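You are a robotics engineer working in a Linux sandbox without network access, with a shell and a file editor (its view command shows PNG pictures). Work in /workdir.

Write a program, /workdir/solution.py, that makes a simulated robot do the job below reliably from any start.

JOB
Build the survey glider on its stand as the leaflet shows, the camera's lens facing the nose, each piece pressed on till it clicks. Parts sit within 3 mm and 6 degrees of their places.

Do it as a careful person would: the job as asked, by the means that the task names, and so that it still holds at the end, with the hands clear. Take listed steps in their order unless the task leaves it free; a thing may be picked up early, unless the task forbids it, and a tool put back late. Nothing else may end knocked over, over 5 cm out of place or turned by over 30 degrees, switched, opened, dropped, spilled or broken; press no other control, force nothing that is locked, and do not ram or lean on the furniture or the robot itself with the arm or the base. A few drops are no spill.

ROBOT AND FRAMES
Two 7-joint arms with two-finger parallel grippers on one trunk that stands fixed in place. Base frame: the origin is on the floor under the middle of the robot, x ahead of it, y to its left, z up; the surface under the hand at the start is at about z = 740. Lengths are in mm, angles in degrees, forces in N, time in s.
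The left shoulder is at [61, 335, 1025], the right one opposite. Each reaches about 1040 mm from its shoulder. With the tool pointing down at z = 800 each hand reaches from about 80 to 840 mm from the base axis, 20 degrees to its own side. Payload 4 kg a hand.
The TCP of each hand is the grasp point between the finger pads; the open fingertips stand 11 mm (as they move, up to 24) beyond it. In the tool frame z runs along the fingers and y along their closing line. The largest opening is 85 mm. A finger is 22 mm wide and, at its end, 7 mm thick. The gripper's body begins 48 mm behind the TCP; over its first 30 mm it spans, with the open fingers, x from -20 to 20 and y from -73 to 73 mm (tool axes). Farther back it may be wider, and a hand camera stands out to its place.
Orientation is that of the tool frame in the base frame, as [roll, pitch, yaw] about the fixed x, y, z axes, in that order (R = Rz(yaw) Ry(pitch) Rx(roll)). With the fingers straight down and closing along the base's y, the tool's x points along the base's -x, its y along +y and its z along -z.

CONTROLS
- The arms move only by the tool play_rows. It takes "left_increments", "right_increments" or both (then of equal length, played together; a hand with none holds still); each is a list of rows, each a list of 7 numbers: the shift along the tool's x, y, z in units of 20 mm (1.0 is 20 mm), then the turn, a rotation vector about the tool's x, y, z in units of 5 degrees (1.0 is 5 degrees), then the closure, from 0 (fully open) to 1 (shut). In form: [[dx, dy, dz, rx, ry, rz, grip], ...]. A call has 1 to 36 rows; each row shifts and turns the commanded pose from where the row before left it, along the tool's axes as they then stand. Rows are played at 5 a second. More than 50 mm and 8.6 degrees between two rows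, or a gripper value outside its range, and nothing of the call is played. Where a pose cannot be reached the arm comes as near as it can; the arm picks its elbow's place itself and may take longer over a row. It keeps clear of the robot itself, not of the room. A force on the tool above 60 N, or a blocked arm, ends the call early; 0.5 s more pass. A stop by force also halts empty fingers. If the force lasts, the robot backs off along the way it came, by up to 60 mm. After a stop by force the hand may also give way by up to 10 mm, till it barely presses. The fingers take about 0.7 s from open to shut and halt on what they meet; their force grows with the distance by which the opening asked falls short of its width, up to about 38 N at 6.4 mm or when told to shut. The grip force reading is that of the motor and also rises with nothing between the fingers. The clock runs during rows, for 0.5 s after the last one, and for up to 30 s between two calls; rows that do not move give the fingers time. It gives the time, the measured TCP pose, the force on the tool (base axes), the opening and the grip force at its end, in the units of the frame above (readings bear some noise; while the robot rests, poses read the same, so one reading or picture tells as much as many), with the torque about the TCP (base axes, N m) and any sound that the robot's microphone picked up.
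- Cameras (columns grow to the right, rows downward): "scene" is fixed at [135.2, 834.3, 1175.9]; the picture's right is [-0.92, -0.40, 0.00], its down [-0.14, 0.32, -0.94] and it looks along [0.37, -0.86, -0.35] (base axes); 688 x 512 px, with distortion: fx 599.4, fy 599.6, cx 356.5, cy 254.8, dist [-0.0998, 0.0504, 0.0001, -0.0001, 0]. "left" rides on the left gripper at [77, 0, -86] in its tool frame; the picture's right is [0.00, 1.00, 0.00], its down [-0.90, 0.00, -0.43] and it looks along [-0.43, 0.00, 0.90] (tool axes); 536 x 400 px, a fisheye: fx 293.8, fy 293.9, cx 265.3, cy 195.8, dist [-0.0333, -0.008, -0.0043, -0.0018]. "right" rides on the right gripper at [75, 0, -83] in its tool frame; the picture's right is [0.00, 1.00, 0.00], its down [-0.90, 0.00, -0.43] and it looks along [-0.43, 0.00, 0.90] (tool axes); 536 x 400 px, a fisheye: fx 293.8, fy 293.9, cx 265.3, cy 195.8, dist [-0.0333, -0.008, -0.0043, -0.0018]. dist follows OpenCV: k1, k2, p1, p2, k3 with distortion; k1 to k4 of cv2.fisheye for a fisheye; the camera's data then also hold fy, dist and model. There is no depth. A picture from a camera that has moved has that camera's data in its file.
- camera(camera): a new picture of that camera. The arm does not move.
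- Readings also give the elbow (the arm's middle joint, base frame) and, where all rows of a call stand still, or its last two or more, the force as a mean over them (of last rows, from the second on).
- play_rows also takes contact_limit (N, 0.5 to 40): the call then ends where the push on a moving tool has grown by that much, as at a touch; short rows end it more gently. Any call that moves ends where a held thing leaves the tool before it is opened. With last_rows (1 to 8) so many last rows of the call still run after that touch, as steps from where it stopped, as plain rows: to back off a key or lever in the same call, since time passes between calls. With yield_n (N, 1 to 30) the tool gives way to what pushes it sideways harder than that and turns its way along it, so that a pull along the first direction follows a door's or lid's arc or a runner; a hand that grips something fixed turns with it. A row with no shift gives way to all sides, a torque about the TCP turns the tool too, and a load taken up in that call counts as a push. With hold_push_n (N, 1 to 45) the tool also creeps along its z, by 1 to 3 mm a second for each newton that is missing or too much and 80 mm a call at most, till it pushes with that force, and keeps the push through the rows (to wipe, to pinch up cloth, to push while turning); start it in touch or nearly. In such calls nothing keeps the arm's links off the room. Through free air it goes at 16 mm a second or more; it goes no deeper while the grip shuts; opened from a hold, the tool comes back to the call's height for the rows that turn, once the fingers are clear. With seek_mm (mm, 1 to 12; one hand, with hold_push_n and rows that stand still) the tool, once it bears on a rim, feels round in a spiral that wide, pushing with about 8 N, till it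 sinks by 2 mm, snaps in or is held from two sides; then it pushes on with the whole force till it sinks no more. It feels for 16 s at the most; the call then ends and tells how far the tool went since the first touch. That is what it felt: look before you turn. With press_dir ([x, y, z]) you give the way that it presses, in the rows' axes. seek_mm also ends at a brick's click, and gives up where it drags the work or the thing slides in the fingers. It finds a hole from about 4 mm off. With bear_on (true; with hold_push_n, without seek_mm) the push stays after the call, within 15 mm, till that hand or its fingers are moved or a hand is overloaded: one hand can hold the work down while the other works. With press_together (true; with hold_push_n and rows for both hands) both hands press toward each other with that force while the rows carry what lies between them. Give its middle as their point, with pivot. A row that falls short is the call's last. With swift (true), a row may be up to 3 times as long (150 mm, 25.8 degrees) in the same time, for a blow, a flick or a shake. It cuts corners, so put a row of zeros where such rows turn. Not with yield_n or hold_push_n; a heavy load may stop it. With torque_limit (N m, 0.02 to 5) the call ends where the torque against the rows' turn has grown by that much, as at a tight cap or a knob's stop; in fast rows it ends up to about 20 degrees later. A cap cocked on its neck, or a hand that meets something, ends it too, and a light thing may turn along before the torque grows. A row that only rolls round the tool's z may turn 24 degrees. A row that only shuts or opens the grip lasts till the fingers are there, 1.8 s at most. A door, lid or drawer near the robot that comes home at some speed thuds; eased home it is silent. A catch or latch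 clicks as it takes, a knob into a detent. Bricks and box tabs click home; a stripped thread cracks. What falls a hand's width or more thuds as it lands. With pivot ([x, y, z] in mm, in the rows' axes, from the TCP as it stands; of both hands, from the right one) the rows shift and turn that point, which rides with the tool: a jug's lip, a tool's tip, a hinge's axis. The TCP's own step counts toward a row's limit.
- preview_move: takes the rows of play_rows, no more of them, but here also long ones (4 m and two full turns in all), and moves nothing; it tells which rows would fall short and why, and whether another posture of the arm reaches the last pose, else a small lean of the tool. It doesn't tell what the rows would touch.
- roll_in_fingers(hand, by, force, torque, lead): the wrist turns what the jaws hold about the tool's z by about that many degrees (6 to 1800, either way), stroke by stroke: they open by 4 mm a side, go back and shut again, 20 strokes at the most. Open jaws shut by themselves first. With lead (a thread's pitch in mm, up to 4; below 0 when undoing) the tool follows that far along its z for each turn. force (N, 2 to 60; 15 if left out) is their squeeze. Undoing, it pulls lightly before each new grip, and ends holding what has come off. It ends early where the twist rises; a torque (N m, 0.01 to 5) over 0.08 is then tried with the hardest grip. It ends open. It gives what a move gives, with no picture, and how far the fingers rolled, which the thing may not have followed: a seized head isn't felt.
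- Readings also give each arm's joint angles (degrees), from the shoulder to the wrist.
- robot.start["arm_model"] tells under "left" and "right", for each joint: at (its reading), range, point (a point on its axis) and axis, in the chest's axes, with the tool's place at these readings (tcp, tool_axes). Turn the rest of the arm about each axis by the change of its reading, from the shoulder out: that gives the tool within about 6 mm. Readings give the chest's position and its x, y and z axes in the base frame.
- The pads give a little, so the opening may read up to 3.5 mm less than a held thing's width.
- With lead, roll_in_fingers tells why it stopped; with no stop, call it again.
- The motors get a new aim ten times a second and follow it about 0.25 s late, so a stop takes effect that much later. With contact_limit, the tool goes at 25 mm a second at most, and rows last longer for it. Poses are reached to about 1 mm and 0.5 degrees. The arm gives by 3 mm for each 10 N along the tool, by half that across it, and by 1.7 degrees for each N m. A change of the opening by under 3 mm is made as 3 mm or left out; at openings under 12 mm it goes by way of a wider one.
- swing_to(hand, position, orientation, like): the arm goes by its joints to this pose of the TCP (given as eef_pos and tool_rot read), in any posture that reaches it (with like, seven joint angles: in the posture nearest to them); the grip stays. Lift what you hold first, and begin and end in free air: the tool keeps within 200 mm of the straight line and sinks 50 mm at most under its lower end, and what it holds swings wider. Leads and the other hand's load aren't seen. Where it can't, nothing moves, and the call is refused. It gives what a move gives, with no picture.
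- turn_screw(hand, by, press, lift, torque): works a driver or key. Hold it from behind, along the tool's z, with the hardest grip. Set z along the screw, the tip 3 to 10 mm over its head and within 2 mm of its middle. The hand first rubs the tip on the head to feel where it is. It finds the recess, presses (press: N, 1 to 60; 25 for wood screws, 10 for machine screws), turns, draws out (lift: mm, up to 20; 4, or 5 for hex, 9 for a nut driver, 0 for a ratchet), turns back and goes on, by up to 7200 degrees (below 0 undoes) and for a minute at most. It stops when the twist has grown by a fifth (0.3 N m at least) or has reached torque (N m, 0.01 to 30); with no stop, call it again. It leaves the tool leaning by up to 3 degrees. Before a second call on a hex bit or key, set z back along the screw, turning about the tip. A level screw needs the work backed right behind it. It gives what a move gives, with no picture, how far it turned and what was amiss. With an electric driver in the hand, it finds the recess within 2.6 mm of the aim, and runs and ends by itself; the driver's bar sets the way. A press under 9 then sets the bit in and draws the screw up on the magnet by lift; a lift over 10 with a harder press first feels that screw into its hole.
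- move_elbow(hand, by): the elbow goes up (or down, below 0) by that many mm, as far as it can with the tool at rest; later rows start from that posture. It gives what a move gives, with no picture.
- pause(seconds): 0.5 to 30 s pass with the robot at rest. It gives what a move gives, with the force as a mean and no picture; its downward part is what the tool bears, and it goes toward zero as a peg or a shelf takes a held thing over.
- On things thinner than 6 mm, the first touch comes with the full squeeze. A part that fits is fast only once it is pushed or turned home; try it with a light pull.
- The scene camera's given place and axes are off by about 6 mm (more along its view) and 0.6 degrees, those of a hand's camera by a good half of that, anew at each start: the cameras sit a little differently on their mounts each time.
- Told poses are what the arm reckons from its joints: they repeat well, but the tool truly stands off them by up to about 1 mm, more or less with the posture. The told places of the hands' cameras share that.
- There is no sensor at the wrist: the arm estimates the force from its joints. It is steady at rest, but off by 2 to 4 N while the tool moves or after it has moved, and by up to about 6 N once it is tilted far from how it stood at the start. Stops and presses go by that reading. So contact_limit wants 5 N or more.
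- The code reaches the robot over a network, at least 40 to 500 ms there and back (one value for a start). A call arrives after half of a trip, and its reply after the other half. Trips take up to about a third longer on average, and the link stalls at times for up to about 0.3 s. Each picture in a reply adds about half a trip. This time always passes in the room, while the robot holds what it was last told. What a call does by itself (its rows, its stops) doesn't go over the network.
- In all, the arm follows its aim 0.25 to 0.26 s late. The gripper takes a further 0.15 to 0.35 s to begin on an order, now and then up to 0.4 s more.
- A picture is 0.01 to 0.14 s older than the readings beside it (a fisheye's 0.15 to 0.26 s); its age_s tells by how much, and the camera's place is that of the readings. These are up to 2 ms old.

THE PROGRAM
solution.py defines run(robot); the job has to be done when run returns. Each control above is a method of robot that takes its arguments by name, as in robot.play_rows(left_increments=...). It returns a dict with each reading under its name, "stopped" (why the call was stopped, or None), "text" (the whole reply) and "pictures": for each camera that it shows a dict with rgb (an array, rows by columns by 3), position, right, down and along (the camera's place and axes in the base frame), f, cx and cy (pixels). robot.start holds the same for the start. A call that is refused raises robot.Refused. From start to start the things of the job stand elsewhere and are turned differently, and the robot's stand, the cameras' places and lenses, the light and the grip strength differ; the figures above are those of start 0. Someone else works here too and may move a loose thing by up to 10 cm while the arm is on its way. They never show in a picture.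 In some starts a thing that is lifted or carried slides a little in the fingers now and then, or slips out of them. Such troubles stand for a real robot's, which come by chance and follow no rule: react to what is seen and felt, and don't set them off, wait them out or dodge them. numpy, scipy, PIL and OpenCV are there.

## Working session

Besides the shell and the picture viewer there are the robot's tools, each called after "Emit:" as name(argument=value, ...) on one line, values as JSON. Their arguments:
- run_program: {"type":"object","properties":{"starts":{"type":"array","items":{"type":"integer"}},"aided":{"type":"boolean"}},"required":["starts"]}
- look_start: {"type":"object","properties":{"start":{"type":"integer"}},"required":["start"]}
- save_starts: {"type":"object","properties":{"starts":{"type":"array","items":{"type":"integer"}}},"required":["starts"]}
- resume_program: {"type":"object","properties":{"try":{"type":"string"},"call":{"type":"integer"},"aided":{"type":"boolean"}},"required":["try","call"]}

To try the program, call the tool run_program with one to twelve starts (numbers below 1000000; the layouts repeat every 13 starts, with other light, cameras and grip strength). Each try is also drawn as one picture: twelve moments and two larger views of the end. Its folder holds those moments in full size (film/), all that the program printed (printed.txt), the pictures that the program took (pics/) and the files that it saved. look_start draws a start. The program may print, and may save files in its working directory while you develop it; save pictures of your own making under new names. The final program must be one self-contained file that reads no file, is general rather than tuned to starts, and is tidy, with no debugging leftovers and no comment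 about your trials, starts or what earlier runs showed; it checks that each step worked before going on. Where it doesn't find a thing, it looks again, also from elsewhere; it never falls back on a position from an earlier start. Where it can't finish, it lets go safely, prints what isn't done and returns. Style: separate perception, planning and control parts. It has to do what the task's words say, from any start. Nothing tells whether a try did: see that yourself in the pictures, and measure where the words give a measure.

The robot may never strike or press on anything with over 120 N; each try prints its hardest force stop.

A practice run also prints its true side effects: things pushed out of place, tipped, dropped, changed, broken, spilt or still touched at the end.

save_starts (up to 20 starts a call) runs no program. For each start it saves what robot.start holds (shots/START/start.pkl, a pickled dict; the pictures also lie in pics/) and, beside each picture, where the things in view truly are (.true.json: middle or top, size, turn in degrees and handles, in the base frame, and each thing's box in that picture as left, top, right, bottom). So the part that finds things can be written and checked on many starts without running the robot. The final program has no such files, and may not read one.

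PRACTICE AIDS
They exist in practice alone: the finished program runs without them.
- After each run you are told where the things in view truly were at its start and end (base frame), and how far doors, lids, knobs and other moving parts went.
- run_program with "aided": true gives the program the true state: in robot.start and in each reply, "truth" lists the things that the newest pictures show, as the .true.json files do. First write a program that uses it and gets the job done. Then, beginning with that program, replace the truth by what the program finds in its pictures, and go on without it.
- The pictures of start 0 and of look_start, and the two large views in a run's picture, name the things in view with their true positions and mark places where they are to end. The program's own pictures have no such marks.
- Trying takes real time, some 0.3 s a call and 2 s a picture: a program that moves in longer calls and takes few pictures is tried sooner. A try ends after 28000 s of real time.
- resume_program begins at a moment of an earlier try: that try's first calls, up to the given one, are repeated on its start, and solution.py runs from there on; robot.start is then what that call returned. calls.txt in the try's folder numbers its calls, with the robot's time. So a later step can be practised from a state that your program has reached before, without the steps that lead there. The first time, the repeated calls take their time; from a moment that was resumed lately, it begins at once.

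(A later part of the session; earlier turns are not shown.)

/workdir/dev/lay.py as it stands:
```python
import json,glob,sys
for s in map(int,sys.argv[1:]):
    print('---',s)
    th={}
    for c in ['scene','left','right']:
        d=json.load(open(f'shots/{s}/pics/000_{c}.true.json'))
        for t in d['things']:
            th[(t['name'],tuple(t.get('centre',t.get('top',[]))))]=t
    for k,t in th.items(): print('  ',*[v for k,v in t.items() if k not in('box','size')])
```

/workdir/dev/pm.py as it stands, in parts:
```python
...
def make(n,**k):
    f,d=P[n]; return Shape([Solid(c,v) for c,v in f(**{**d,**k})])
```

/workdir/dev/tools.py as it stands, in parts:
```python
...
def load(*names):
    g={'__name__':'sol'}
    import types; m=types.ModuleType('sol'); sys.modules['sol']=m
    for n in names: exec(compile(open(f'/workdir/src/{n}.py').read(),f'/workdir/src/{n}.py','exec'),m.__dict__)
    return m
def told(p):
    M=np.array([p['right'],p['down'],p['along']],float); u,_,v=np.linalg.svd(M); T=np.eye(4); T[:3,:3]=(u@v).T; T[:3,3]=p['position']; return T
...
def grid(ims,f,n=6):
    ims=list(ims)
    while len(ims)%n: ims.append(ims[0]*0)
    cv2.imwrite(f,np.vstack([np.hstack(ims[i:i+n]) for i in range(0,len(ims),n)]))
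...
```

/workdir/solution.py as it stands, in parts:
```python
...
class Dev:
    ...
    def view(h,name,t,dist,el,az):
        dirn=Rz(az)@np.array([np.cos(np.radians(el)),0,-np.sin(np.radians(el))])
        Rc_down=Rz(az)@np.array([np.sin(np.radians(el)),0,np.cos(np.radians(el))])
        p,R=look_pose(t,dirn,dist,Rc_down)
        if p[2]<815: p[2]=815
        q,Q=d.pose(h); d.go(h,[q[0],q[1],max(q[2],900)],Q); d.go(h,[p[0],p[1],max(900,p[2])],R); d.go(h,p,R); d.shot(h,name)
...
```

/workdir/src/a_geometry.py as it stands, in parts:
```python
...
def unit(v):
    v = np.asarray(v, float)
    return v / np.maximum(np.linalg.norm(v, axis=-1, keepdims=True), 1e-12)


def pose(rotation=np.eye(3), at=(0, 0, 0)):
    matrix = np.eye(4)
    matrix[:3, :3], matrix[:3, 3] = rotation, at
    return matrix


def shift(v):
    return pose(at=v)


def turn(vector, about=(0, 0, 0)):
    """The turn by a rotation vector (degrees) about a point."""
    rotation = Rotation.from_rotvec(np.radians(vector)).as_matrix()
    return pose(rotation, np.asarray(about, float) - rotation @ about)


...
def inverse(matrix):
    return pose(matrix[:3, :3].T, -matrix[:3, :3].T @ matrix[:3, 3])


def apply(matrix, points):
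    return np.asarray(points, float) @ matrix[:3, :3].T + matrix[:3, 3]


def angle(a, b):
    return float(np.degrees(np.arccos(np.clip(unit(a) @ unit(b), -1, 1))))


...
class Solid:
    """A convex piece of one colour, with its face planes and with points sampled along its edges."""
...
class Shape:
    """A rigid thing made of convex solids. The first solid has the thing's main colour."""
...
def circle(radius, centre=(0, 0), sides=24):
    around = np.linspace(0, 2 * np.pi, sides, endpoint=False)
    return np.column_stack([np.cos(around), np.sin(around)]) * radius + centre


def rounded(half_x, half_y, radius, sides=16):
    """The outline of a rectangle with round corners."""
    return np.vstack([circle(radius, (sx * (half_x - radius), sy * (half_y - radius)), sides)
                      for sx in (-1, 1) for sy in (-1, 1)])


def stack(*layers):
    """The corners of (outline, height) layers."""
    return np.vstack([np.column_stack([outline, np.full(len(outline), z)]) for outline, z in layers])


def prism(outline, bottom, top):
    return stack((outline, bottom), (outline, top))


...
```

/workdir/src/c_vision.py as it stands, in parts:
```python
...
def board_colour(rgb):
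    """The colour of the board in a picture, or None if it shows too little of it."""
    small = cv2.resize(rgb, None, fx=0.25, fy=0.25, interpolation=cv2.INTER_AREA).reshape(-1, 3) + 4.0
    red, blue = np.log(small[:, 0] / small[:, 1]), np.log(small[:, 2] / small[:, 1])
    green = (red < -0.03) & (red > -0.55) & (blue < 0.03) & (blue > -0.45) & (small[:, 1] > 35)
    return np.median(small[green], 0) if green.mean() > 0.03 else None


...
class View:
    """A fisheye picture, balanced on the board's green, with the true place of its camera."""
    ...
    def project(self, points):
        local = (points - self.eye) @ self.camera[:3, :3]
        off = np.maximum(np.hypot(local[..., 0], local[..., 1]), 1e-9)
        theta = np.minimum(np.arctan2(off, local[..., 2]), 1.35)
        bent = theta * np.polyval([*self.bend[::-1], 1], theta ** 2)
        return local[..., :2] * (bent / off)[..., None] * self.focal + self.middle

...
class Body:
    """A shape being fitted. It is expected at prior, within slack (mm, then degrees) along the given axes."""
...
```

View /workdir/start0/pics/000_scene.png

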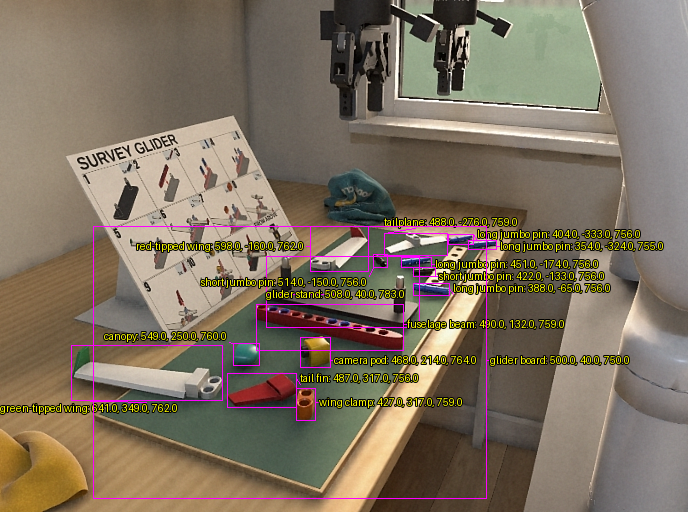

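View /workdir/start0/pics/000_left.png

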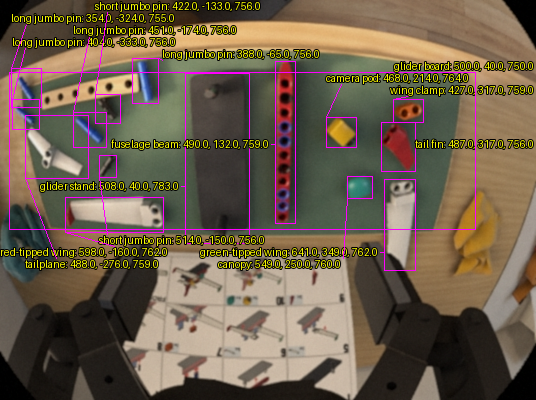

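```bash
cd /workdir; python3 dev/lay.py 0; cat shots/0/pics/000_left.true.json | head -40; python3 - <<'E'
import pickle
for r in ['004_start0','005_start0','006_start18','007_start13','008_start20','008_start15']:
    A=pickle.load(open(f'runs/{r}/shots.pkl','rb'))
    print(r,[(s['cam'][0],s['name']) for s in A])
E
ls runs/008_start15
```

```text
--- 0
   glider stand [508.0, 40.0, 783.0] -90.0 0 [749.0, 816.0]
   fuselage beam [490.0, 132.0, 759.0] -90.0 0 [749.0, 768.0]
   long jumbo pin [388.0, -65.0, 756.0] 111.0 92 [746.0, 766.0]
   long jumbo pin [404.0, -333.0, 756.0] 160.0 93 [746.0, 766.0]
   long jumbo pin [451.0, -174.0, 756.0] -54.0 92 [746.0, 766.0]
   long jumbo pin [354.0, -324.0, 755.0] 128.0 90 [746.0, 764.0]
   short jumbo pin [514.0, -150.0, 756.0] 44.0 90 [748.0, 765.0]
   short jumbo pin [422.0, -133.0, 756.0] -54.0 90 [748.0, 765.0]
   green-tipped wing [641.0, 349.0, 762.0] -167.0 0 [749.0, 776.0]
   red-tipped wing [598.0, -160.0, 762.0] -92.0 0 [749.0, 776.0]
   wing clamp [427.0, 317.0, 759.0] -159.0 0 [749.0, 768.0]
   tailplane [488.0, -276.0, 759.0] 54.0 0 [749.0, 768.0]
   tail fin [487.0, 317.0, 756.0] 61.0 97 [743.0, 770.0]
   canopy [549.0, 250.0, 760.0] -163.0 93 [748.0, 772.0]
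   camera pod [468.0, 214.0, 764.0] 140.0 0 [749.0, 779.0]
   glider board [500.0, 40.0, 750.0] -90.0 0 [740.0, 761.0]
{"time_s": 0.0, "things": [{"name": "glider stand", "centre": [508.0, 40.0, 783.0], "size": [76.0, 244.0, 68.0], "yaw": -90.0, "tilt": 0, "foot_top_z": [749.0, 816.0], "box": [185, 73, 249, 243]}, {"name": "fuselage beam", "centre": [490.0, 132.0, 759.0], "size": [19.0, 239.0, 20.0], "yaw": -90.0, "tilt": 0, "foot_top_z": [749.0, 768.0], "box": [275, 61, 295, 223]}, {"name": "long jumbo pin", "centre": [388.0, -65.0, 756.0], "size": [15.0, 15.0, 60.0], "yaw": 111.0, "tilt": 92, "foot_top_z": [746.0, 766.0], "box": [132, 58, 158, 103]}, {"name": "long jumbo pin", "centre": [404.0, -333.0, 756.0], "size": [15.0, 15.0, 60.0], "yaw": 160.0, "tilt": 93, "foot_top_z": [746.0, 766.0], "box": [12, 99, 39, 129]}, {"name": "long jumbo pin", "centre": [451.0, -174.0, 756.0], "size": [15.0, 15.0, 60.0], "yaw": -54.0, "tilt": 92, "foot_top_z": [746.0, 766.0], "box": [73, 112, 106, 147]}, {"name": "long jumbo pin", "centre": [354.0, -324.0, 755.0], "size": [15.0, 15.0, 60.0], "yaw": 128.0, "tilt": 90, "foot_top_z": [746.0, 764.0], "box": [11, 68, 41, 107]}, {"name": "short jumbo pin", "centre": [514.0, -150.0, 756.0], "size": [15.0, 15.0, 40.0], "yaw": 44.0, "tilt": 90, "foot_top_z": [748.0, 765.0], "box": [99, 155, 116, 177]}, {"name": "short jumbo pin", "centre": [422.0, -133.0, 756.0], "size": [15.0, 15.0, 40.0], "yaw": -54.0, "tilt": 90, "foot_top_z": [748.0, 765.0], "box": [95, 94, 120, 123]}, {"name": "green-tipped wing", "centre": [641.0, 349.0, 762.0], "size": [200.0, 56.0, 27.0], "yaw": -167.0, "tilt": 0, "foot_top_z": [749.0, 776.0], "box": [384, 179, 415, 270]}, {"name": "red-tipped wing", "centre": [598.0, -160.0, 762.0], "size": [200.0, 56.0, 27.0], "yaw":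 -92.0, "tilt": 0, "foot_top_z": [749.0, 776.0], "box": [65, 197, 163, 232]}, {"name": "wing clamp", "centre": [427.0, 317.0, 759.0], "size": [19.0, 38.0, 20.0], "yaw": -159.0, "tilt": 0, "foot_top_z": [749.0, 768.0], "box": [393, 99, 423, 122]}, {"name": "tailplane", "centre": [488.0, -276.0, 759.0], "size": [144.0, 43.0, 20.0], "yaw": 54.0, "tilt": 0, "foot_top_z": [749.0, 768.0], "box": [25, 115, 88, 178]}, {"name": "tail fin", "centre": [487.0, 317.0, 756.0], "size": [19.0, 49.0, 70.0], "yaw": 61.0, "tilt": 97, "foot_top_z": [743.0, 770.0], "box": [381, 122, 415, 171]}, {"name": "canopy", "centre": [549.0, 250.0, 760.0], "size": [23.0, 39.0, 29.0], "yaw": -163.0, "tilt": 93, "foot_top_z": [748.0, 772.0], "box": [347, 176, 372, 198]}, {"name": "camera pod", "centre": [468.0, 214.0, 764.0], "size": [26.0, 36.0, 30.0], "yaw": 140.0, "tilt": 0, "foot_top_z": [749.0, 779.0], "box": [326, 117, 356, 147]}, {"name": "glider board", "centre": [500.0, 40.0, 750.0], "size": [780.0, 300.0, 21.0], "yaw": -90.0, "tilt": 0, "foot_top_z": [740.0, 761.0], "box": [9, 72, 475, 229]}]}004_start0 [('r', 'pinA_top'), ('r', 'pinA_tilt'), ('r', 'pinB_top'), ('r', 'pinB_tilt'), ('r', 'rack_top'), ('r', 'rack_tilt'), ('r', 'short_top'), ('r', 'short_tilt'), ('r', 'tailplane_top'), ('r', 'tailplane_tilt'), ('r', 'redhub'), ('r', 'redhub2'), ('r', 'redhub3'), ('r', 'redtip'), ('r', 'red'), ('r', 'stand'), ('r', 'post'), ('r', 'post2'), ('r', 'beamN'), ('r', 'beamT'), ('r', 'beamS'), ('r', 'pod_top'), ('r', 'pod_tilt'), ('r', 'pod3'), ('r', 'canopy_top'), ('r', 'canopy_tilt'), ('r', 'canopy3'), ('r', 'fin_top'), ('r', 'fin_tilt'), ('r', 'fin3'), ('r', 'clamp_top'), ('r', 'clamp_tilt'), ('r', 'green'), ('r', 'green2')]
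005_start0 [('r', 'obs0'), ('l', 'open'), ('l', 'g0.25'), ('l', 'g0.5'), ('l', 'g0.75'), ('l', 'g1'), ('l', 'pre'), ('l', 'at'), ('l', 'gripped'), ('l', 'hover'), ('r', 'hover'), ('r', 'touch'), ('r', 'pressed'), ('l', 'end'), ('r', 'end')]
006_start18 [('l', 'end'), ('l', 'obs0'), ('r', 'pin'), ('r', 'held'), ('r', 'hover'), ('l', 'hover'), ('r', 'hover'), ('l', 'hover'), ('r', 'hover'), ('l', 'hover'), ('l', 'in'), ('r', 'end'), ('l', 'end')]
007_start13 [('r', 'pre'), ('r', 'grip'), ('r', 'A'), ('l', 'Bpre'), ('r', 'Bpre'), ('s', None), ('l', 'Bat'), ('r', 'Bat'), ('l', 'has'), ('r', 'has'), ('l', 'hover'), ('l', 'end')]
008_start20 [('l', 'canopy'), ('l', 'canopy'), ('l', 'canopy'), ('l', 'canopy'), ('l', 'fin'), ('l', 'fin'), ('l', 'fin'), ('l', 'fin'), ('l', 'pod'), ('l', 'pod'), ('l', 'pod'), ('l', 'pod'), ('l', 'green'), ('l', 'green'), ('l', 'green'), ('l', 'green'), ('l', 'greenmid'), ('l', 'greenmid'), ('l', 'greenmid'), ('l', 'greenmid'), ('l', 'stand'), ('l', 'stand'), ('r', 'tail'), ('r', 'tail'), ('r', 'tail'), ('r', 'tail'), ('r', 'red'), ('r', 'red'), ('r', 'red'), ('r', 'red'), ('r', 'redmid'), ('r', 'redmid'), ('r', 'redmid'), ('r', 'redmid')]
008_start15 [('l', 'canopy'), ('l', 'canopy'), ('l', 'canopy'), ('l', 'canopy'), ('l', 'fin'), ('l', 'fin'), ('l', 'fin'), ('l', 'fin'), ('l', 'pod'), ('l', 'pod'), ('l', 'pod'), ('l', 'pod'), ('l', 'green'), ('l', 'green'), ('l', 'green'), ('l', 'green'), ('l', 'greenmid'), ('l', 'greenmid'), ('l', 'greenmid'), ('l', 'greenmid'), ('l', 'stand'), ('l', 'stand'), ('r', 'tail'), ('r', 'tail'), ('r', 'tail'), ('r', 'tail'), ('r', 'red'), ('r', 'red'), ('r', 'red'), ('r', 'red'), ('r', 'redmid'), ('r', 'redmid'), ('r', 'redmid'), ('r', 'redmid')]
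calls.txt
film
film.png
pics
printed.txt
shots.pkl
solution.py
```

```bash
cd /workdir; cat dev/crops.py; python3 - <<'E'
import pickle,cv2,numpy as np,json,glob
A=pickle.load(open('runs/004_start0/shots.pkl','rb'))
B=pickle.load(open('runs/007_start13/shots.pkl','rb'))
ims=[s['pic']['rgb'][:,:,::-1] for s in A if s['name'] in('pinA_top','pinB_tilt','rack_tilt')]+[s['pic']['rgb'][:,:,::-1] for s in B if (s['cam'],s['name']) in(('left','Bpre'),('right','Bpre'),('right','has'))]
cv2.imwrite('v/a.png',np.vstack([np.hstack(ims[:3]),np.hstack(ims[3:])]))
zs=set()
for f in glob.glob('shots/*/pics/000_scene.true.json'):
    for t in json.load(open(f))['things']:
        if 'board' in t['name']: zs.add(tuple(t['foot_top_z']))
print(zs)
E
python3 dev/lay.py 5 8 | grep -E "pin|board|---"
```

```text
import sys; sys.path.insert(0,'dev')
from cam import *
import pickle
def crop(s,t,size,px=330):
    p=s['pic']; z=np.array(t,float)-p['position']; z/=np.linalg.norm(z); ex=np.cross(z,[0,0,1.]); ex/=np.linalg.norm(ex); ey=np.cross(z,ex)
    return ortho(p,t,ex,ey,size,size,px/size)[:px,:px,::-1]
if __name__=='__main__':
    A=pickle.load(open('runs/008_start20/shots.pkl','rb'));B=pickle.load(open('runs/008_start15/shots.pkl','rb'))
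    rows=[]
    for n,ta,tb,sz in [('canopy',[310,120,764],[611,163,760],64),('fin',[404,218,756],[579,303,756],96),('pod',[373,167,764],[660,251,764],64),('green',[494,121,760],[744,171,760],90),('red',[488,-158,760],[750,-135,760],90),('tail',[294,-432,759],[670,-215,759],160)]:
        rows.append(np.hstack([crop(s,ta,sz,250) for s in A if s['name']==n]+[crop(s,tb,sz,250) for s in B if s['name']==n]))
    cv2.imwrite('v/a.png',np.vstack(rows))
{(740.0, 761.0)}
--- 5
   long jumbo pin [265.0, -235.0, 747.0] -4.0 92 [737.0, 757.0]
   long jumbo pin [352.0, -436.0, 756.0] 62.0 92 [746.0, 766.0]
   long jumbo pin [460.0, -229.0, 756.0] -30.0 92 [746.0, 766.0]
   long jumbo pin [338.0, -360.0, 779.0] -90.0 0 [749.0, 808.0]
   short jumbo pin [384.0, -222.0, 756.0] -18.0 90 [748.0, 765.0]
   short jumbo pin [335.0, -395.0, 756.0] -70.0 90 [748.0, 765.0]
   glider board [450.0, -60.0, 750.0] -90.0 0 [740.0, 761.0]
--- 8
   long jumbo pin [388.0, -140.0, 779.0] -90.0 0 [749.0, 808.0]
   long jumbo pin [435.0, -322.0, 756.0] 149.0 92 [746.0, 766.0]
   long jumbo pin [456.0, -169.0, 756.0] -163.0 92 [746.0, 766.0]
   long jumbo pin [503.0, -340.0, 756.0] -123.0 92 [746.0, 766.0]
   short jumbo pin [461.0, -364.0, 756.0] -105.0 90 [748.0, 765.0]
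   short jumbo pin [360.0, -320.0, 756.0] -177.0 90 [748.0, 765.0]
```

View /workdir/v/a.png

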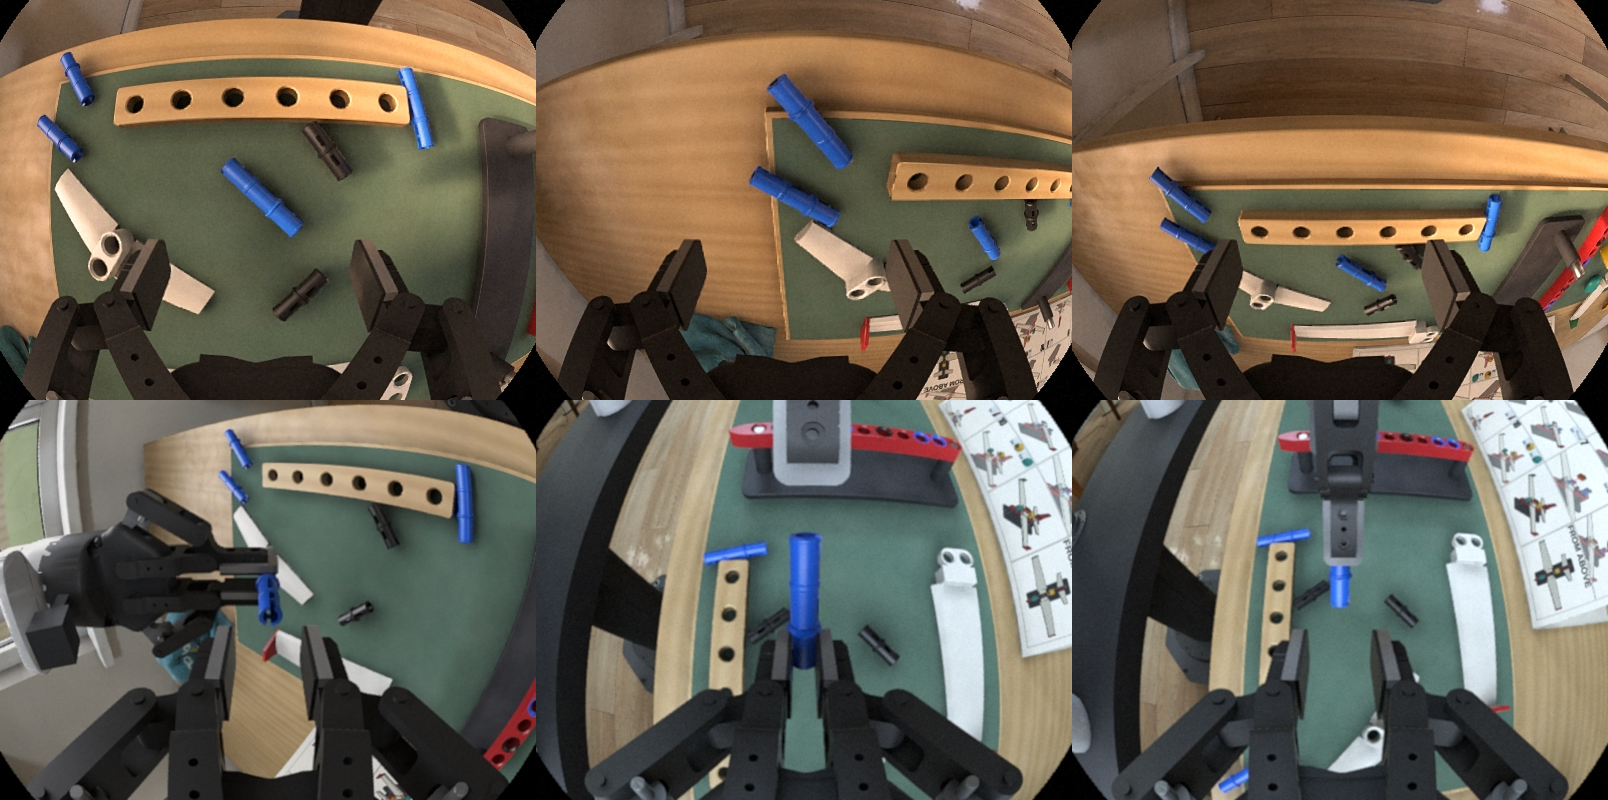

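```bash
cd /workdir; cat > dev/elb.py <<'E'
from tools import *
S=load('a_geometry'); from sol import *
def toolpose(r,h): return pose(Rotation.from_euler('xyz',r[h+'_tool_rot'],degrees=True).as_matrix(),r[h+'_eef_pos'])
st=pickle.load(open('shots/0/start.pkl','rb')); print(st['arm_model']['left']); print(st['arm_model']['right'])
seen=set()
for run in ['004_start0','005_start0','006_start18','007_start13','008_start20','008_start15']:
  for s in pickle.load(open(f'runs/{run}/shots.pkl','rb'))[::3]:
    for h,sg in(('left',1),('right',-1)):
        r=s['read']; T=toolpose(r,h); k=(h,*np.round(T[:3,3]/20))
        if k in seen: continue
        seen.add(k)
        Sh=np.array([61,335*sg,1025]); W=T[:3,3]-309.5*T[:3,2]; E=np.array(r[h+'_elbow']); a=unit(W-Sh)
        up=unit(Z-a*(a@Z)); out=np.cross(up,a)*sg; sw=np.degrees(np.arctan2((E-Sh)@out,(E-Sh)@up))
        f=T[:3,:3].T@(E-W); 
        print(h[0],T[:3,3].round().astype(int),'tilt',round(angle(T[:3,2],-Z)),'d',round(np.linalg.norm(W-Sh)),'sw',round(sw),'q',np.round(r[h+'_joint angles']).astype(int),'q6e',round(angle(W-E,T[:3,2])),'az',round(np.degrees(np.arctan2(f[1],f[0]))))
E
python3 dev/elb.py
```

```text
{'at': [14.48, 21.32, -24.26, 76.74, 8.63, 83.8, 141.78], 'range': [[-175.0, 175.0], [-126.0, 126.0], [-175.0, 175.0], [2.0, 145.0], [-175.0, 175.0], [-117.0, 117.0], [-175.0, 175.0]], 'point': [[60.0, 330.0, -128.4], [61.3, 335.2, 0.0], [137.0, 322.2, 196.0], [207.2, 298.1, 392.9], [366.2, 164.9, 371.1], [448.9, 99.7, 359.6], [448.6, 99.6, 192.1]], 'axis': [[0.0, 0.0, -1.0], [0.2501, 0.9682, 0.0], [0.352, -0.0909, 0.9316], [0.5986, 0.787, -0.1494], [0.7811, -0.6149, -0.109], [0.6185, 0.7858, -0.0002], [-0.0009, 0.0005, -1.0]], 'slides': [False, False, False, False, False, False, False], 'tcp': [448.5, 99.7, 50.1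], 'tool_axes': [[-1.0, -0.0002, 0.0009], [-0.0002, 1.0, 0.0005], [-0.0009, 0.0005, -1.0]]}
{'at': [-32.52, 21.31, -72.57, 89.87, 20.41, 83.8, 138.93], 'range': [[-175.0, 175.0], [-126.0, 126.0], [-175.0, 175.0], [2.0, 145.0], [-175.0, 175.0], [-117.0, 117.0], [-175.0, 175.0]], 'point': [[60.0, -330.0, -128.4], [57.1, -334.5, 0.0], [118.2, -381.0, 196.0], [178.9, -417.5, 394.2], [331.2, -276.5, 374.2], [410.5, -207.1, 362.8], [410.5, -206.8, 195.4]], 'axis': [[0.0, 0.0, 1.0], [0.5376, 0.8432, 0.0], [-0.3065, 0.1954, -0.9316], [-0.5884, 0.7304, 0.3468], [-0.749, -0.654, 0.1067], [-0.6577, 0.7533, 0.0], [-0.001, -0.0009, 1.0]], 'slides': [False, False, False, False, False, False, False], 'tcp': [410.7, -206.7, 53.3], 'tool_axes': [[-1.0, -0.0009, -0.001], [-0.0009, 1.0, 0.0009], [0.001, 0.0009, -1.0]]}
l [ 300  480 1100] tilt 0 d 476 sw 63 q [ -98   39 -117   99   35  100  160] q6e 100 az 21
r [ 483 -175  817] tilt 26 d 582 sw 45 q [ -8  63 -52  75  31  84 137] q6e 84 az -44
r [ 390 -333  823] tilt 15 d 269 sw 25 q [-38  30 -50 139  79  24 101] q6e 26 az -80
r [ 546 -149  817] tilt 26 d 650 sw 49 q [ -2  70 -52  55  34  94 141] q6e 95 az -40
r [ 473 -276  826] tilt 14 d 357 sw 27 q [-24  36 -46 123  64  32 110] q6e 33 az -72
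r [594 -76 829] tilt 14 d 615 sw 23 q [ 20  55 -27  67  38  71  57] q6e 71 az -124
r [548  20 909] tilt 25 d 732 sw 15 q [ 28  72 -10  13  -4 117 145] q6e 117 az -36
r [453 132 858] tilt 26 d 713 sw 23 q [ 37  70 -22  30   2 100 132] q6e 101 az -49
r [486 190 859] tilt 15 d 737 sw 71 q [ 44  80 -58   4  45 107 152] q6e 108 az -29
r [521 222 824] tilt 7 d 738 sw 75 q [ 47  82 -58   2  50  98 160] q6e 99 az -21
r [537 258 822] tilt 9 d 734 sw 109 q [  45   84 -110   11  103   92  174] q6e 94 az -6
r [475 305 821] tilt 9 d 738 sw 91 q [ 53  83 -84   4  77  91 174] q6e 92 az -6
r [529 316 827] tilt 17 d 723 sw 89 q [ 44  83 -89  22  86  80 176] q6e 81 az -5
l [ 448  100 1075] tilt 0 d 578 sw 11 q [ 14  21 -24  77   9  84 142] q6e 84 az 39
r [ 508 -148  921] tilt 87 d 471 sw 64 q [-51  83 -62 100 -27  49 127] q6e 48 az -55
l [400 240 900] tilt 0 d 397 sw 8 q [ -2  19 -22 116   9  47 155] q6e 47 az 26
l [500 132 850] tilt 0 d 502 sw 12 q [ 13  37 -18  95  14  50 144] q6e 51 az 38
l [508  40 853] tilt 0 d 553 sw 13 q [ 22  43 -18  84  15  56 136] q6e 56 az 46
l [508  39 842] tilt 0 d 550 sw 14 q [ 22  44 -18  84  15  55 135] q6e 55 az 46
l [458 -60 888] tilt 0 d 585 sw 23 q [ 28  45 -30  75  23  66 119] q6e 66 az 62
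r [ 338 -360  950] tilt 0 d 363 sw -16 q [  70   11   88  124  -13   56 -155] q6e 55 az 24
l [438 126 904] tilt 87 d 406 sw 59 q [-52  81 -56 113 -36  42 142] q6e 42 az 39
r [ 337 -360  900] tilt 0 d 333 sw -22 q [  54   18   74  130  -23   48 -144] q6e 47 az 35
r [421 -60 888] tilt 3 d 496 sw -52 q [  77   50   75   98  -50   76 -171] q6e 75 az 9
r [418 -60 907] tilt 0 d 490 sw -51 q [  81   46   76  100  -47   74 -172] q6e 73 az 7
l [508  40 928] tilt 0 d 576 sw 23 q [ 15  40 -33  77  22  69 130] q6e 69 az 51
r [ 469 -160  830] tilt 0 d 459 sw 42 q [-13  49 -58 103  50  57 150] q6e 58 az -31
l [ 451 -100  931] tilt 45 d 461 sw 42 q [ -7  48 -59 103   7  20 144] q6e 20 az 40
r [ 450 -182  872] tilt 45 d 400 sw 41 q [-46  51 -56 114  -8  34 100] q6e 33 az -83
l [ 450 -135  895] tilt 45 d 471 sw 41 q [  0  52 -54 101   8  15 142] q6e 15 az 43
r [ 449 -226  917] tilt 45 d 418 sw 41 q [-54  47 -59 111  -9  45 100] q6e 45 az -82
l [322 120 827] tilt 6 d 378 sw 4 q [ 30  27  -7 120   0  37 143] q6e 37 az 39
r [ 350 -450 1000] tilt 0 d 422 sw -29 q [  51   19   95  113  -21   70 -129] q6e 69 az 50
l [301 147 951] tilt 36 d 246 sw 131 q [ -27   83 -143  144   72   93  124] q6e 94 az 56
r [ 350 -450 1000] tilt 0 d 421 sw -29 q [  51   19   95  113  -21   70 -129] q6e 69 az 50
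l [ 310  259 1008] tilt 36 d 244 sw 18 q [ 42 -32  12 145  26  32 150] q6e 33 az 32
l [ 314  171 1011] tilt 37 d 366 sw -1 q [ 92   3  24 124  38  67  60] q6e 68 az 121
l [ 481  222 1018] tilt 5 d 547 sw 55 q [147 -44  95  87  39  90  98] q6e 91 az 83
l [ 459  247 1009] tilt 36 d 412 sw 132 q [133 -89  39 114  69  99 172] q6e 100 az 9
l [ 368  297 1026] tilt 36 d 283 sw 111 q [119 -64  30 138  63  94 104] q6e 95 az 77
l [ 430   54 1128] tilt 1 d 618 sw 54 q [175 -38  95  68  40 103 169] q6e 104 az 12
l [ 166  415 1187] tilt 1 d 489 sw 83 q [ 61 -41  25  98  18 118 114] q6e 118 az 67
r [ 294 -459  893] tilt 28 d 371 sw 30 q [  83  -34  120  122    7   55 -102] q6e 55 az 76
r [ 435 -212  836] tilt 24 d 308 sw 15 q [ 154  -28  146  134  -19    6 -155] q6e 6 az 14
r [ 462 -271  837] tilt 23 d 522 sw 12 q [ 168  -44  161   91    4   68 -175] q6e 68 az 4
r [ 476 -327  797] tilt 51 d 578 sw 51 q [132 -74 126  78  14  81 -73] q6e 81 az 106
l [622 163 823] tilt 6 d 625 sw 18 q [  6  55 -20  64  16  69 154] q6e 69 az 27
l [617 197 815] tilt 37 d 591 sw 0 q [ -4  56   1  74 141 -67 126] q6e 67 az -125
l [557 329 815] tilt 36 d 403 sw 28 q [-46  47 -38 114 150 -15  99] q6e 14 az -96
l [626 251 818] tilt 37 d 392 sw 5 q [  6  39  -7 117 138  16  34] q6e 17 az 143
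l [750 177 823] tilt 4 d 724 sw -27 q [ 16  73  30  21 148 -91   4] q6e 90 az -3
l [748 210 812] tilt 40 d 731 sw 13 q [ -6  84  -8  10 150 -98 112] q6e 97 az -111
l [705 304 801] tilt 41 d 541 sw 24 q [-30  58 -28  85 149 -30  98] q6e 29 az -96
l [652  34 914] tilt 4 d 671 sw -19 q [ 35  53  24  50 159 -77  74] q6e 76 az -73
l [339 460 939] tilt 5 d 372 sw -13 q [ 25  11  64 122 162 -54  49] q6e 53 az -48
r [ 648 -242  815] tilt 37 d 471 sw 100 q [-45  94 -99 100  95  63 175] q6e 64 az -5
r [ 747 -204  813] tilt 41 d 597 sw 75 q [ -2  82 -76  71 116  95  66] q6e 96 az -114
r [ 713 -278  853] tilt 3 d 662 sw 39 q [-11  62 -43  51  36  76 115] q6e 77 az -67
r [ 678 -333  827] tilt 38 d 513 sw 22 q [-33  51 -28  91 151 -28 100] q6e 27 az 98
```

```bash
cd /workdir; cat > dev/grip1.py <<'E'
from tools import *
S=load('a_geometry','c_vision'); from sol import *
def toolpose(r,h): return pose(Rotation.from_euler('xyz',r[h+'_tool_rot'],degrees=True).as_matrix(),r[h+'_eef_pos'])
def fingertip(width): return np.sqrt(57.49**2-(width/2-5.6)**2)-33.2
def gripper(width):
    h,tip=width/2,fingertip(width)
    def plate(half,outline): return prism(np.array(outline,float),-half,half)[:,[2,0,1]]
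    joint=(h+7,tip-44)
    finger=[plate(11,[(h,tip),(h+7,tip),(h+7,tip-37.5),(h,tip-37.5)]),
            plate(8,[(h+7,tip-2),(h+10,tip-3),(h+15,tip-37),(h+7,tip-37)]),
            plate(14,[(h+1,tip-38),(h+16,tip-36),(h+31,tip-52),(h+31,tip-62),(h+1,tip-50)]),
            plate(20,np.vstack([circle(7,joint,8),circle(7,(13,-84),8)])),
            plate(14,[(h+19,tip-56),(h+31,tip-54),(h+31,tip-100),(24,-100),(24,-85)])]
    body=[stack((rounded(20,38,5,8),-72),(circle(38,sides=12),-95),(circle(40,sides=12),-140)),
          prism(circle(48,sides=12),-350,-135), box((-54,-30),(-22,22),(-120,-80)), box((30,84),(-47,47),(-165,-133)),
          box((30,70),(-8,8),(-112,-95)), apply(shift((82,0,-97))@turn((0,-25.5,0)),box((-16,16),(-16,16),(-16,11)))]
    return Shape([Solid('dark',c,4) for c in finger+[f*[1,-1,1] for f in finger]+body])
def wire(view,shape,place,im,s,skip=0):
    for k,so in enumerate(shape.solids[:len(shape.solids)-skip]):
        P=apply(place,so.skin); ok=((P-view.eye)@view.camera[:3,2]>10)
        if ok.sum()<3: continue
        eye=apply(inverse(place),view.eye); facing=np.einsum("ijk,ik->ij",so.sides,eye-so.points)>0; i=facing[:,0]!=facing[:,1]
        for p,d in zip(so.points[i],so.steps[i]):
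            q=apply(place,[p-d/2,p+d/2])
            if ((q-view.eye)@view.camera[:3,2]).min()<10: continue
            u=(view.project(q)*s+s/2-.5).round().astype(int); cv2.line(im,tuple(map(int,u[0])),tuple(map(int,u[1])),[(255,0,255),(0,255,255),(255,255,0),(0,128,255),(0,255,0)][k%5],1,cv2.LINE_AA)
if __name__=='__main__':
    B=pickle.load(open('runs/007_start13/shots.pkl','rb')); A=pickle.load(open('runs/005_start0/shots.pkl','rb')); ims=[]
    for s in [s for s in B if (s['cam'],s['name']) in(('left','Bpre'),('right','has'))]+[s for s in A if (s['cam'],s['name']) in(('right','hover'),('left','open'))]:
        h=s['cam']; T={k:toolpose(s['read'],k) for k in('left','right')}
        import pm
        v=View(s['pic'],told(s['pic']),board_colour(s['pic']['rgb']))
        w=s['read'][h+'_grip_width']
        b=Body(pm.make('pads',y0=w/2,y1=w/2+7,tip=fingertip(w)),T[h],(6,6,6,.05,.05,.05)); fit([b],[v],reaches=(16,10,5,3,2)); d=b.place[:3,3]-T[h][:3,3]; v.camera=shift(-d)@v.camera
        im=cv2.resize((255*(s['pic']['rgb'][:,:,::-1]/255)**.55).astype(np.uint8),None,fx=1.6,fy=1.6,interpolation=cv2.INTER_CUBIC)
        for k in T: wire(v,gripper(s['read'][k+'_grip_width']),T[k],im,1.6,5*(k==h))
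        ims.append(im)
    grid(ims,'v/a.png',2)
E
OMP_NUM_THREADS=1 python3 dev/grip1.py; python3 - <<'E'
import pickle,numpy as np
for s in list(range(13))+[21,22,30]:
    st=pickle.load(open(f'shots/{s}/start.pkl','rb')); print(s,st['chest position'],st['left_eef_pos'],st['left_tool_rot'],st['right_eef_pos'],np.round(st['left_joint angles']),np.round(st['right_joint angles']))
E
```

```text
0 [-0.1, -0.1, 1024.9] [448.3, 99.9, 1074.9] [180.0, 0.0, -180.0] [410.7, -206.4, 1078.1] [ 14.  21. -24.  77.   9.  84. 142.] [-32.  21. -73.  90.  20.  84. 139.]
1 [-0.2, -0.0, 1024.6] [505.9, 199.8, 995.9] [-179.9, 0.1, 180.0] [485.7, -244.2, 1010.8] [-14.  32. -49.  85.  24.  74. 143.] [-28.  32. -65.  89.  30.  78. 141.]
2 [0.1, -0.1, 1024.7] [438.8, 137.9, 1099.1] [-180.0, 0.0, -179.9] [490.3, -234.1, 1032.2] [  6.  18. -29.  78.   8.  86. 145.] [-26.  32. -64.  84.  29.  82. 141.]
3 [0.0, 0.0, 1024.7] [449.3, 95.0, 1044.1] [-180.0, -0.1, 180.0] [495.1, -353.4, 1060.2] [ 14.  23. -26.  81.  10.  79. 140.] [  40.   27.   69.   84.  -25.   86. -151.]
4 [-0.1, -0.0, 1024.7] [527.7, 128.9, 1009.6] [180.0, 0.0, 180.0] [455.4, -297.1, 1053.7] [  7.  32. -29.  74.  15.  78. 145.] [-45.  36. -86.  89.  36.  88. 139.]
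5 [-0.0, -0.1, 1024.9] [457.2, 47.5, 1004.4] [180.0, 0.0, 180.0] [496.8, -382.1, 1030.6] [ 23.  28. -20.  80.   9.  74. 137.] [  30.   25.   56.   88.  -21.   78. -152.]
6 [-0.1, -0.1, 1024.7] [428.2, 167.3, 1099.6] [-180.0, 0.0, -180.0] [414.3, -198.2, 1093.0] [  0.  15. -31.  82.   8.  86. 149.] [-30.  22. -72.  86.  21.  87. 138.]
7 [0.0, 0.0, 1024.9] [540.8, 44.9, 1099.9] [180.0, 0.0, 180.0] [516.9, -413.5, 1029.0] [ 22.  38. -21.  45.  13.  99. 143.] [  27.   30.   61.   83.  -26.   82. -145.]
8 [0.1, 0.0, 1024.9] [454.9, 66.4, 1089.5] [180.0, 0.0, 180.0] [519.4, -351.6, 1010.0] [ 21.  24. -20.  70.   8.  88. 140.] [-42.  39. -71.  84.  37.  83. 150.]
9 [0.1, -0.0, 1024.7] [453.1, 76.6, 1025.4] [180.0, 0.0, -179.9] [489.5, -391.6, 1050.6] [ 16.  25. -25.  81.  11.  76. 138.] [  29.   23.   56.   86.  -19.   81. -153.]
10 [-0.1, -0.1, 1024.7] [373.0, 43.5, 1037.7] [-179.9, -0.1, 180.0] [442.9, -315.3, 1069.6] [ 34.  17. -11.  88.   3.  75. 135.] [-50.  35. -89.  89.  35.  90. 141.]
11 [0.2, 0.1, 1024.8] [536.0, 88.7, 1012.8] [-179.8, 0.0, -179.9] [474.5, -265.4, 1063.4] [ 10.  36. -32.  68.  18.  81. 140.] [-36.  33. -77.  84.  32.  88. 140.]
12 [-0.0, -0.1, 1024.8] [445.2, 114.5, 1064.5] [180.0, 0.0, -180.0] [532.6, -326.1, 1004.0] [  8.  21. -31.  80.  11.  82. 141.] [-32.  35. -57.  82.  30.  79. 154.]
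21 [0.1, 0.0, 1024.8] [374.4, 35.1, 1032.9] [180.0, 0.0, -179.9] [467.3, -417.9, 1020.3] [ 28.  19. -21.  87.   7.  75. 130.] [  25.   21.   52.   93.  -17.   74. -150.]
22 [-0.1, -0.2, 1024.7] [441.5, 130.3, 1085.7] [180.0, 0.1, 180.0] [428.4, -333.9, 1093.0] [  7.  19. -29.  79.   9.  84. 144.] [119. -34.  82.  91.  33.  94. 144.]
30 [0.1, -0.1, 1024.7] [509.8, 188.3, 996.1] [180.0, 0.0, -179.9] [457.0, -294.6, 1022.4] [-12.  32. -49.  83.  25.  75. 141.] [-44.  40. -87.  94.  40.  85. 135.]
```

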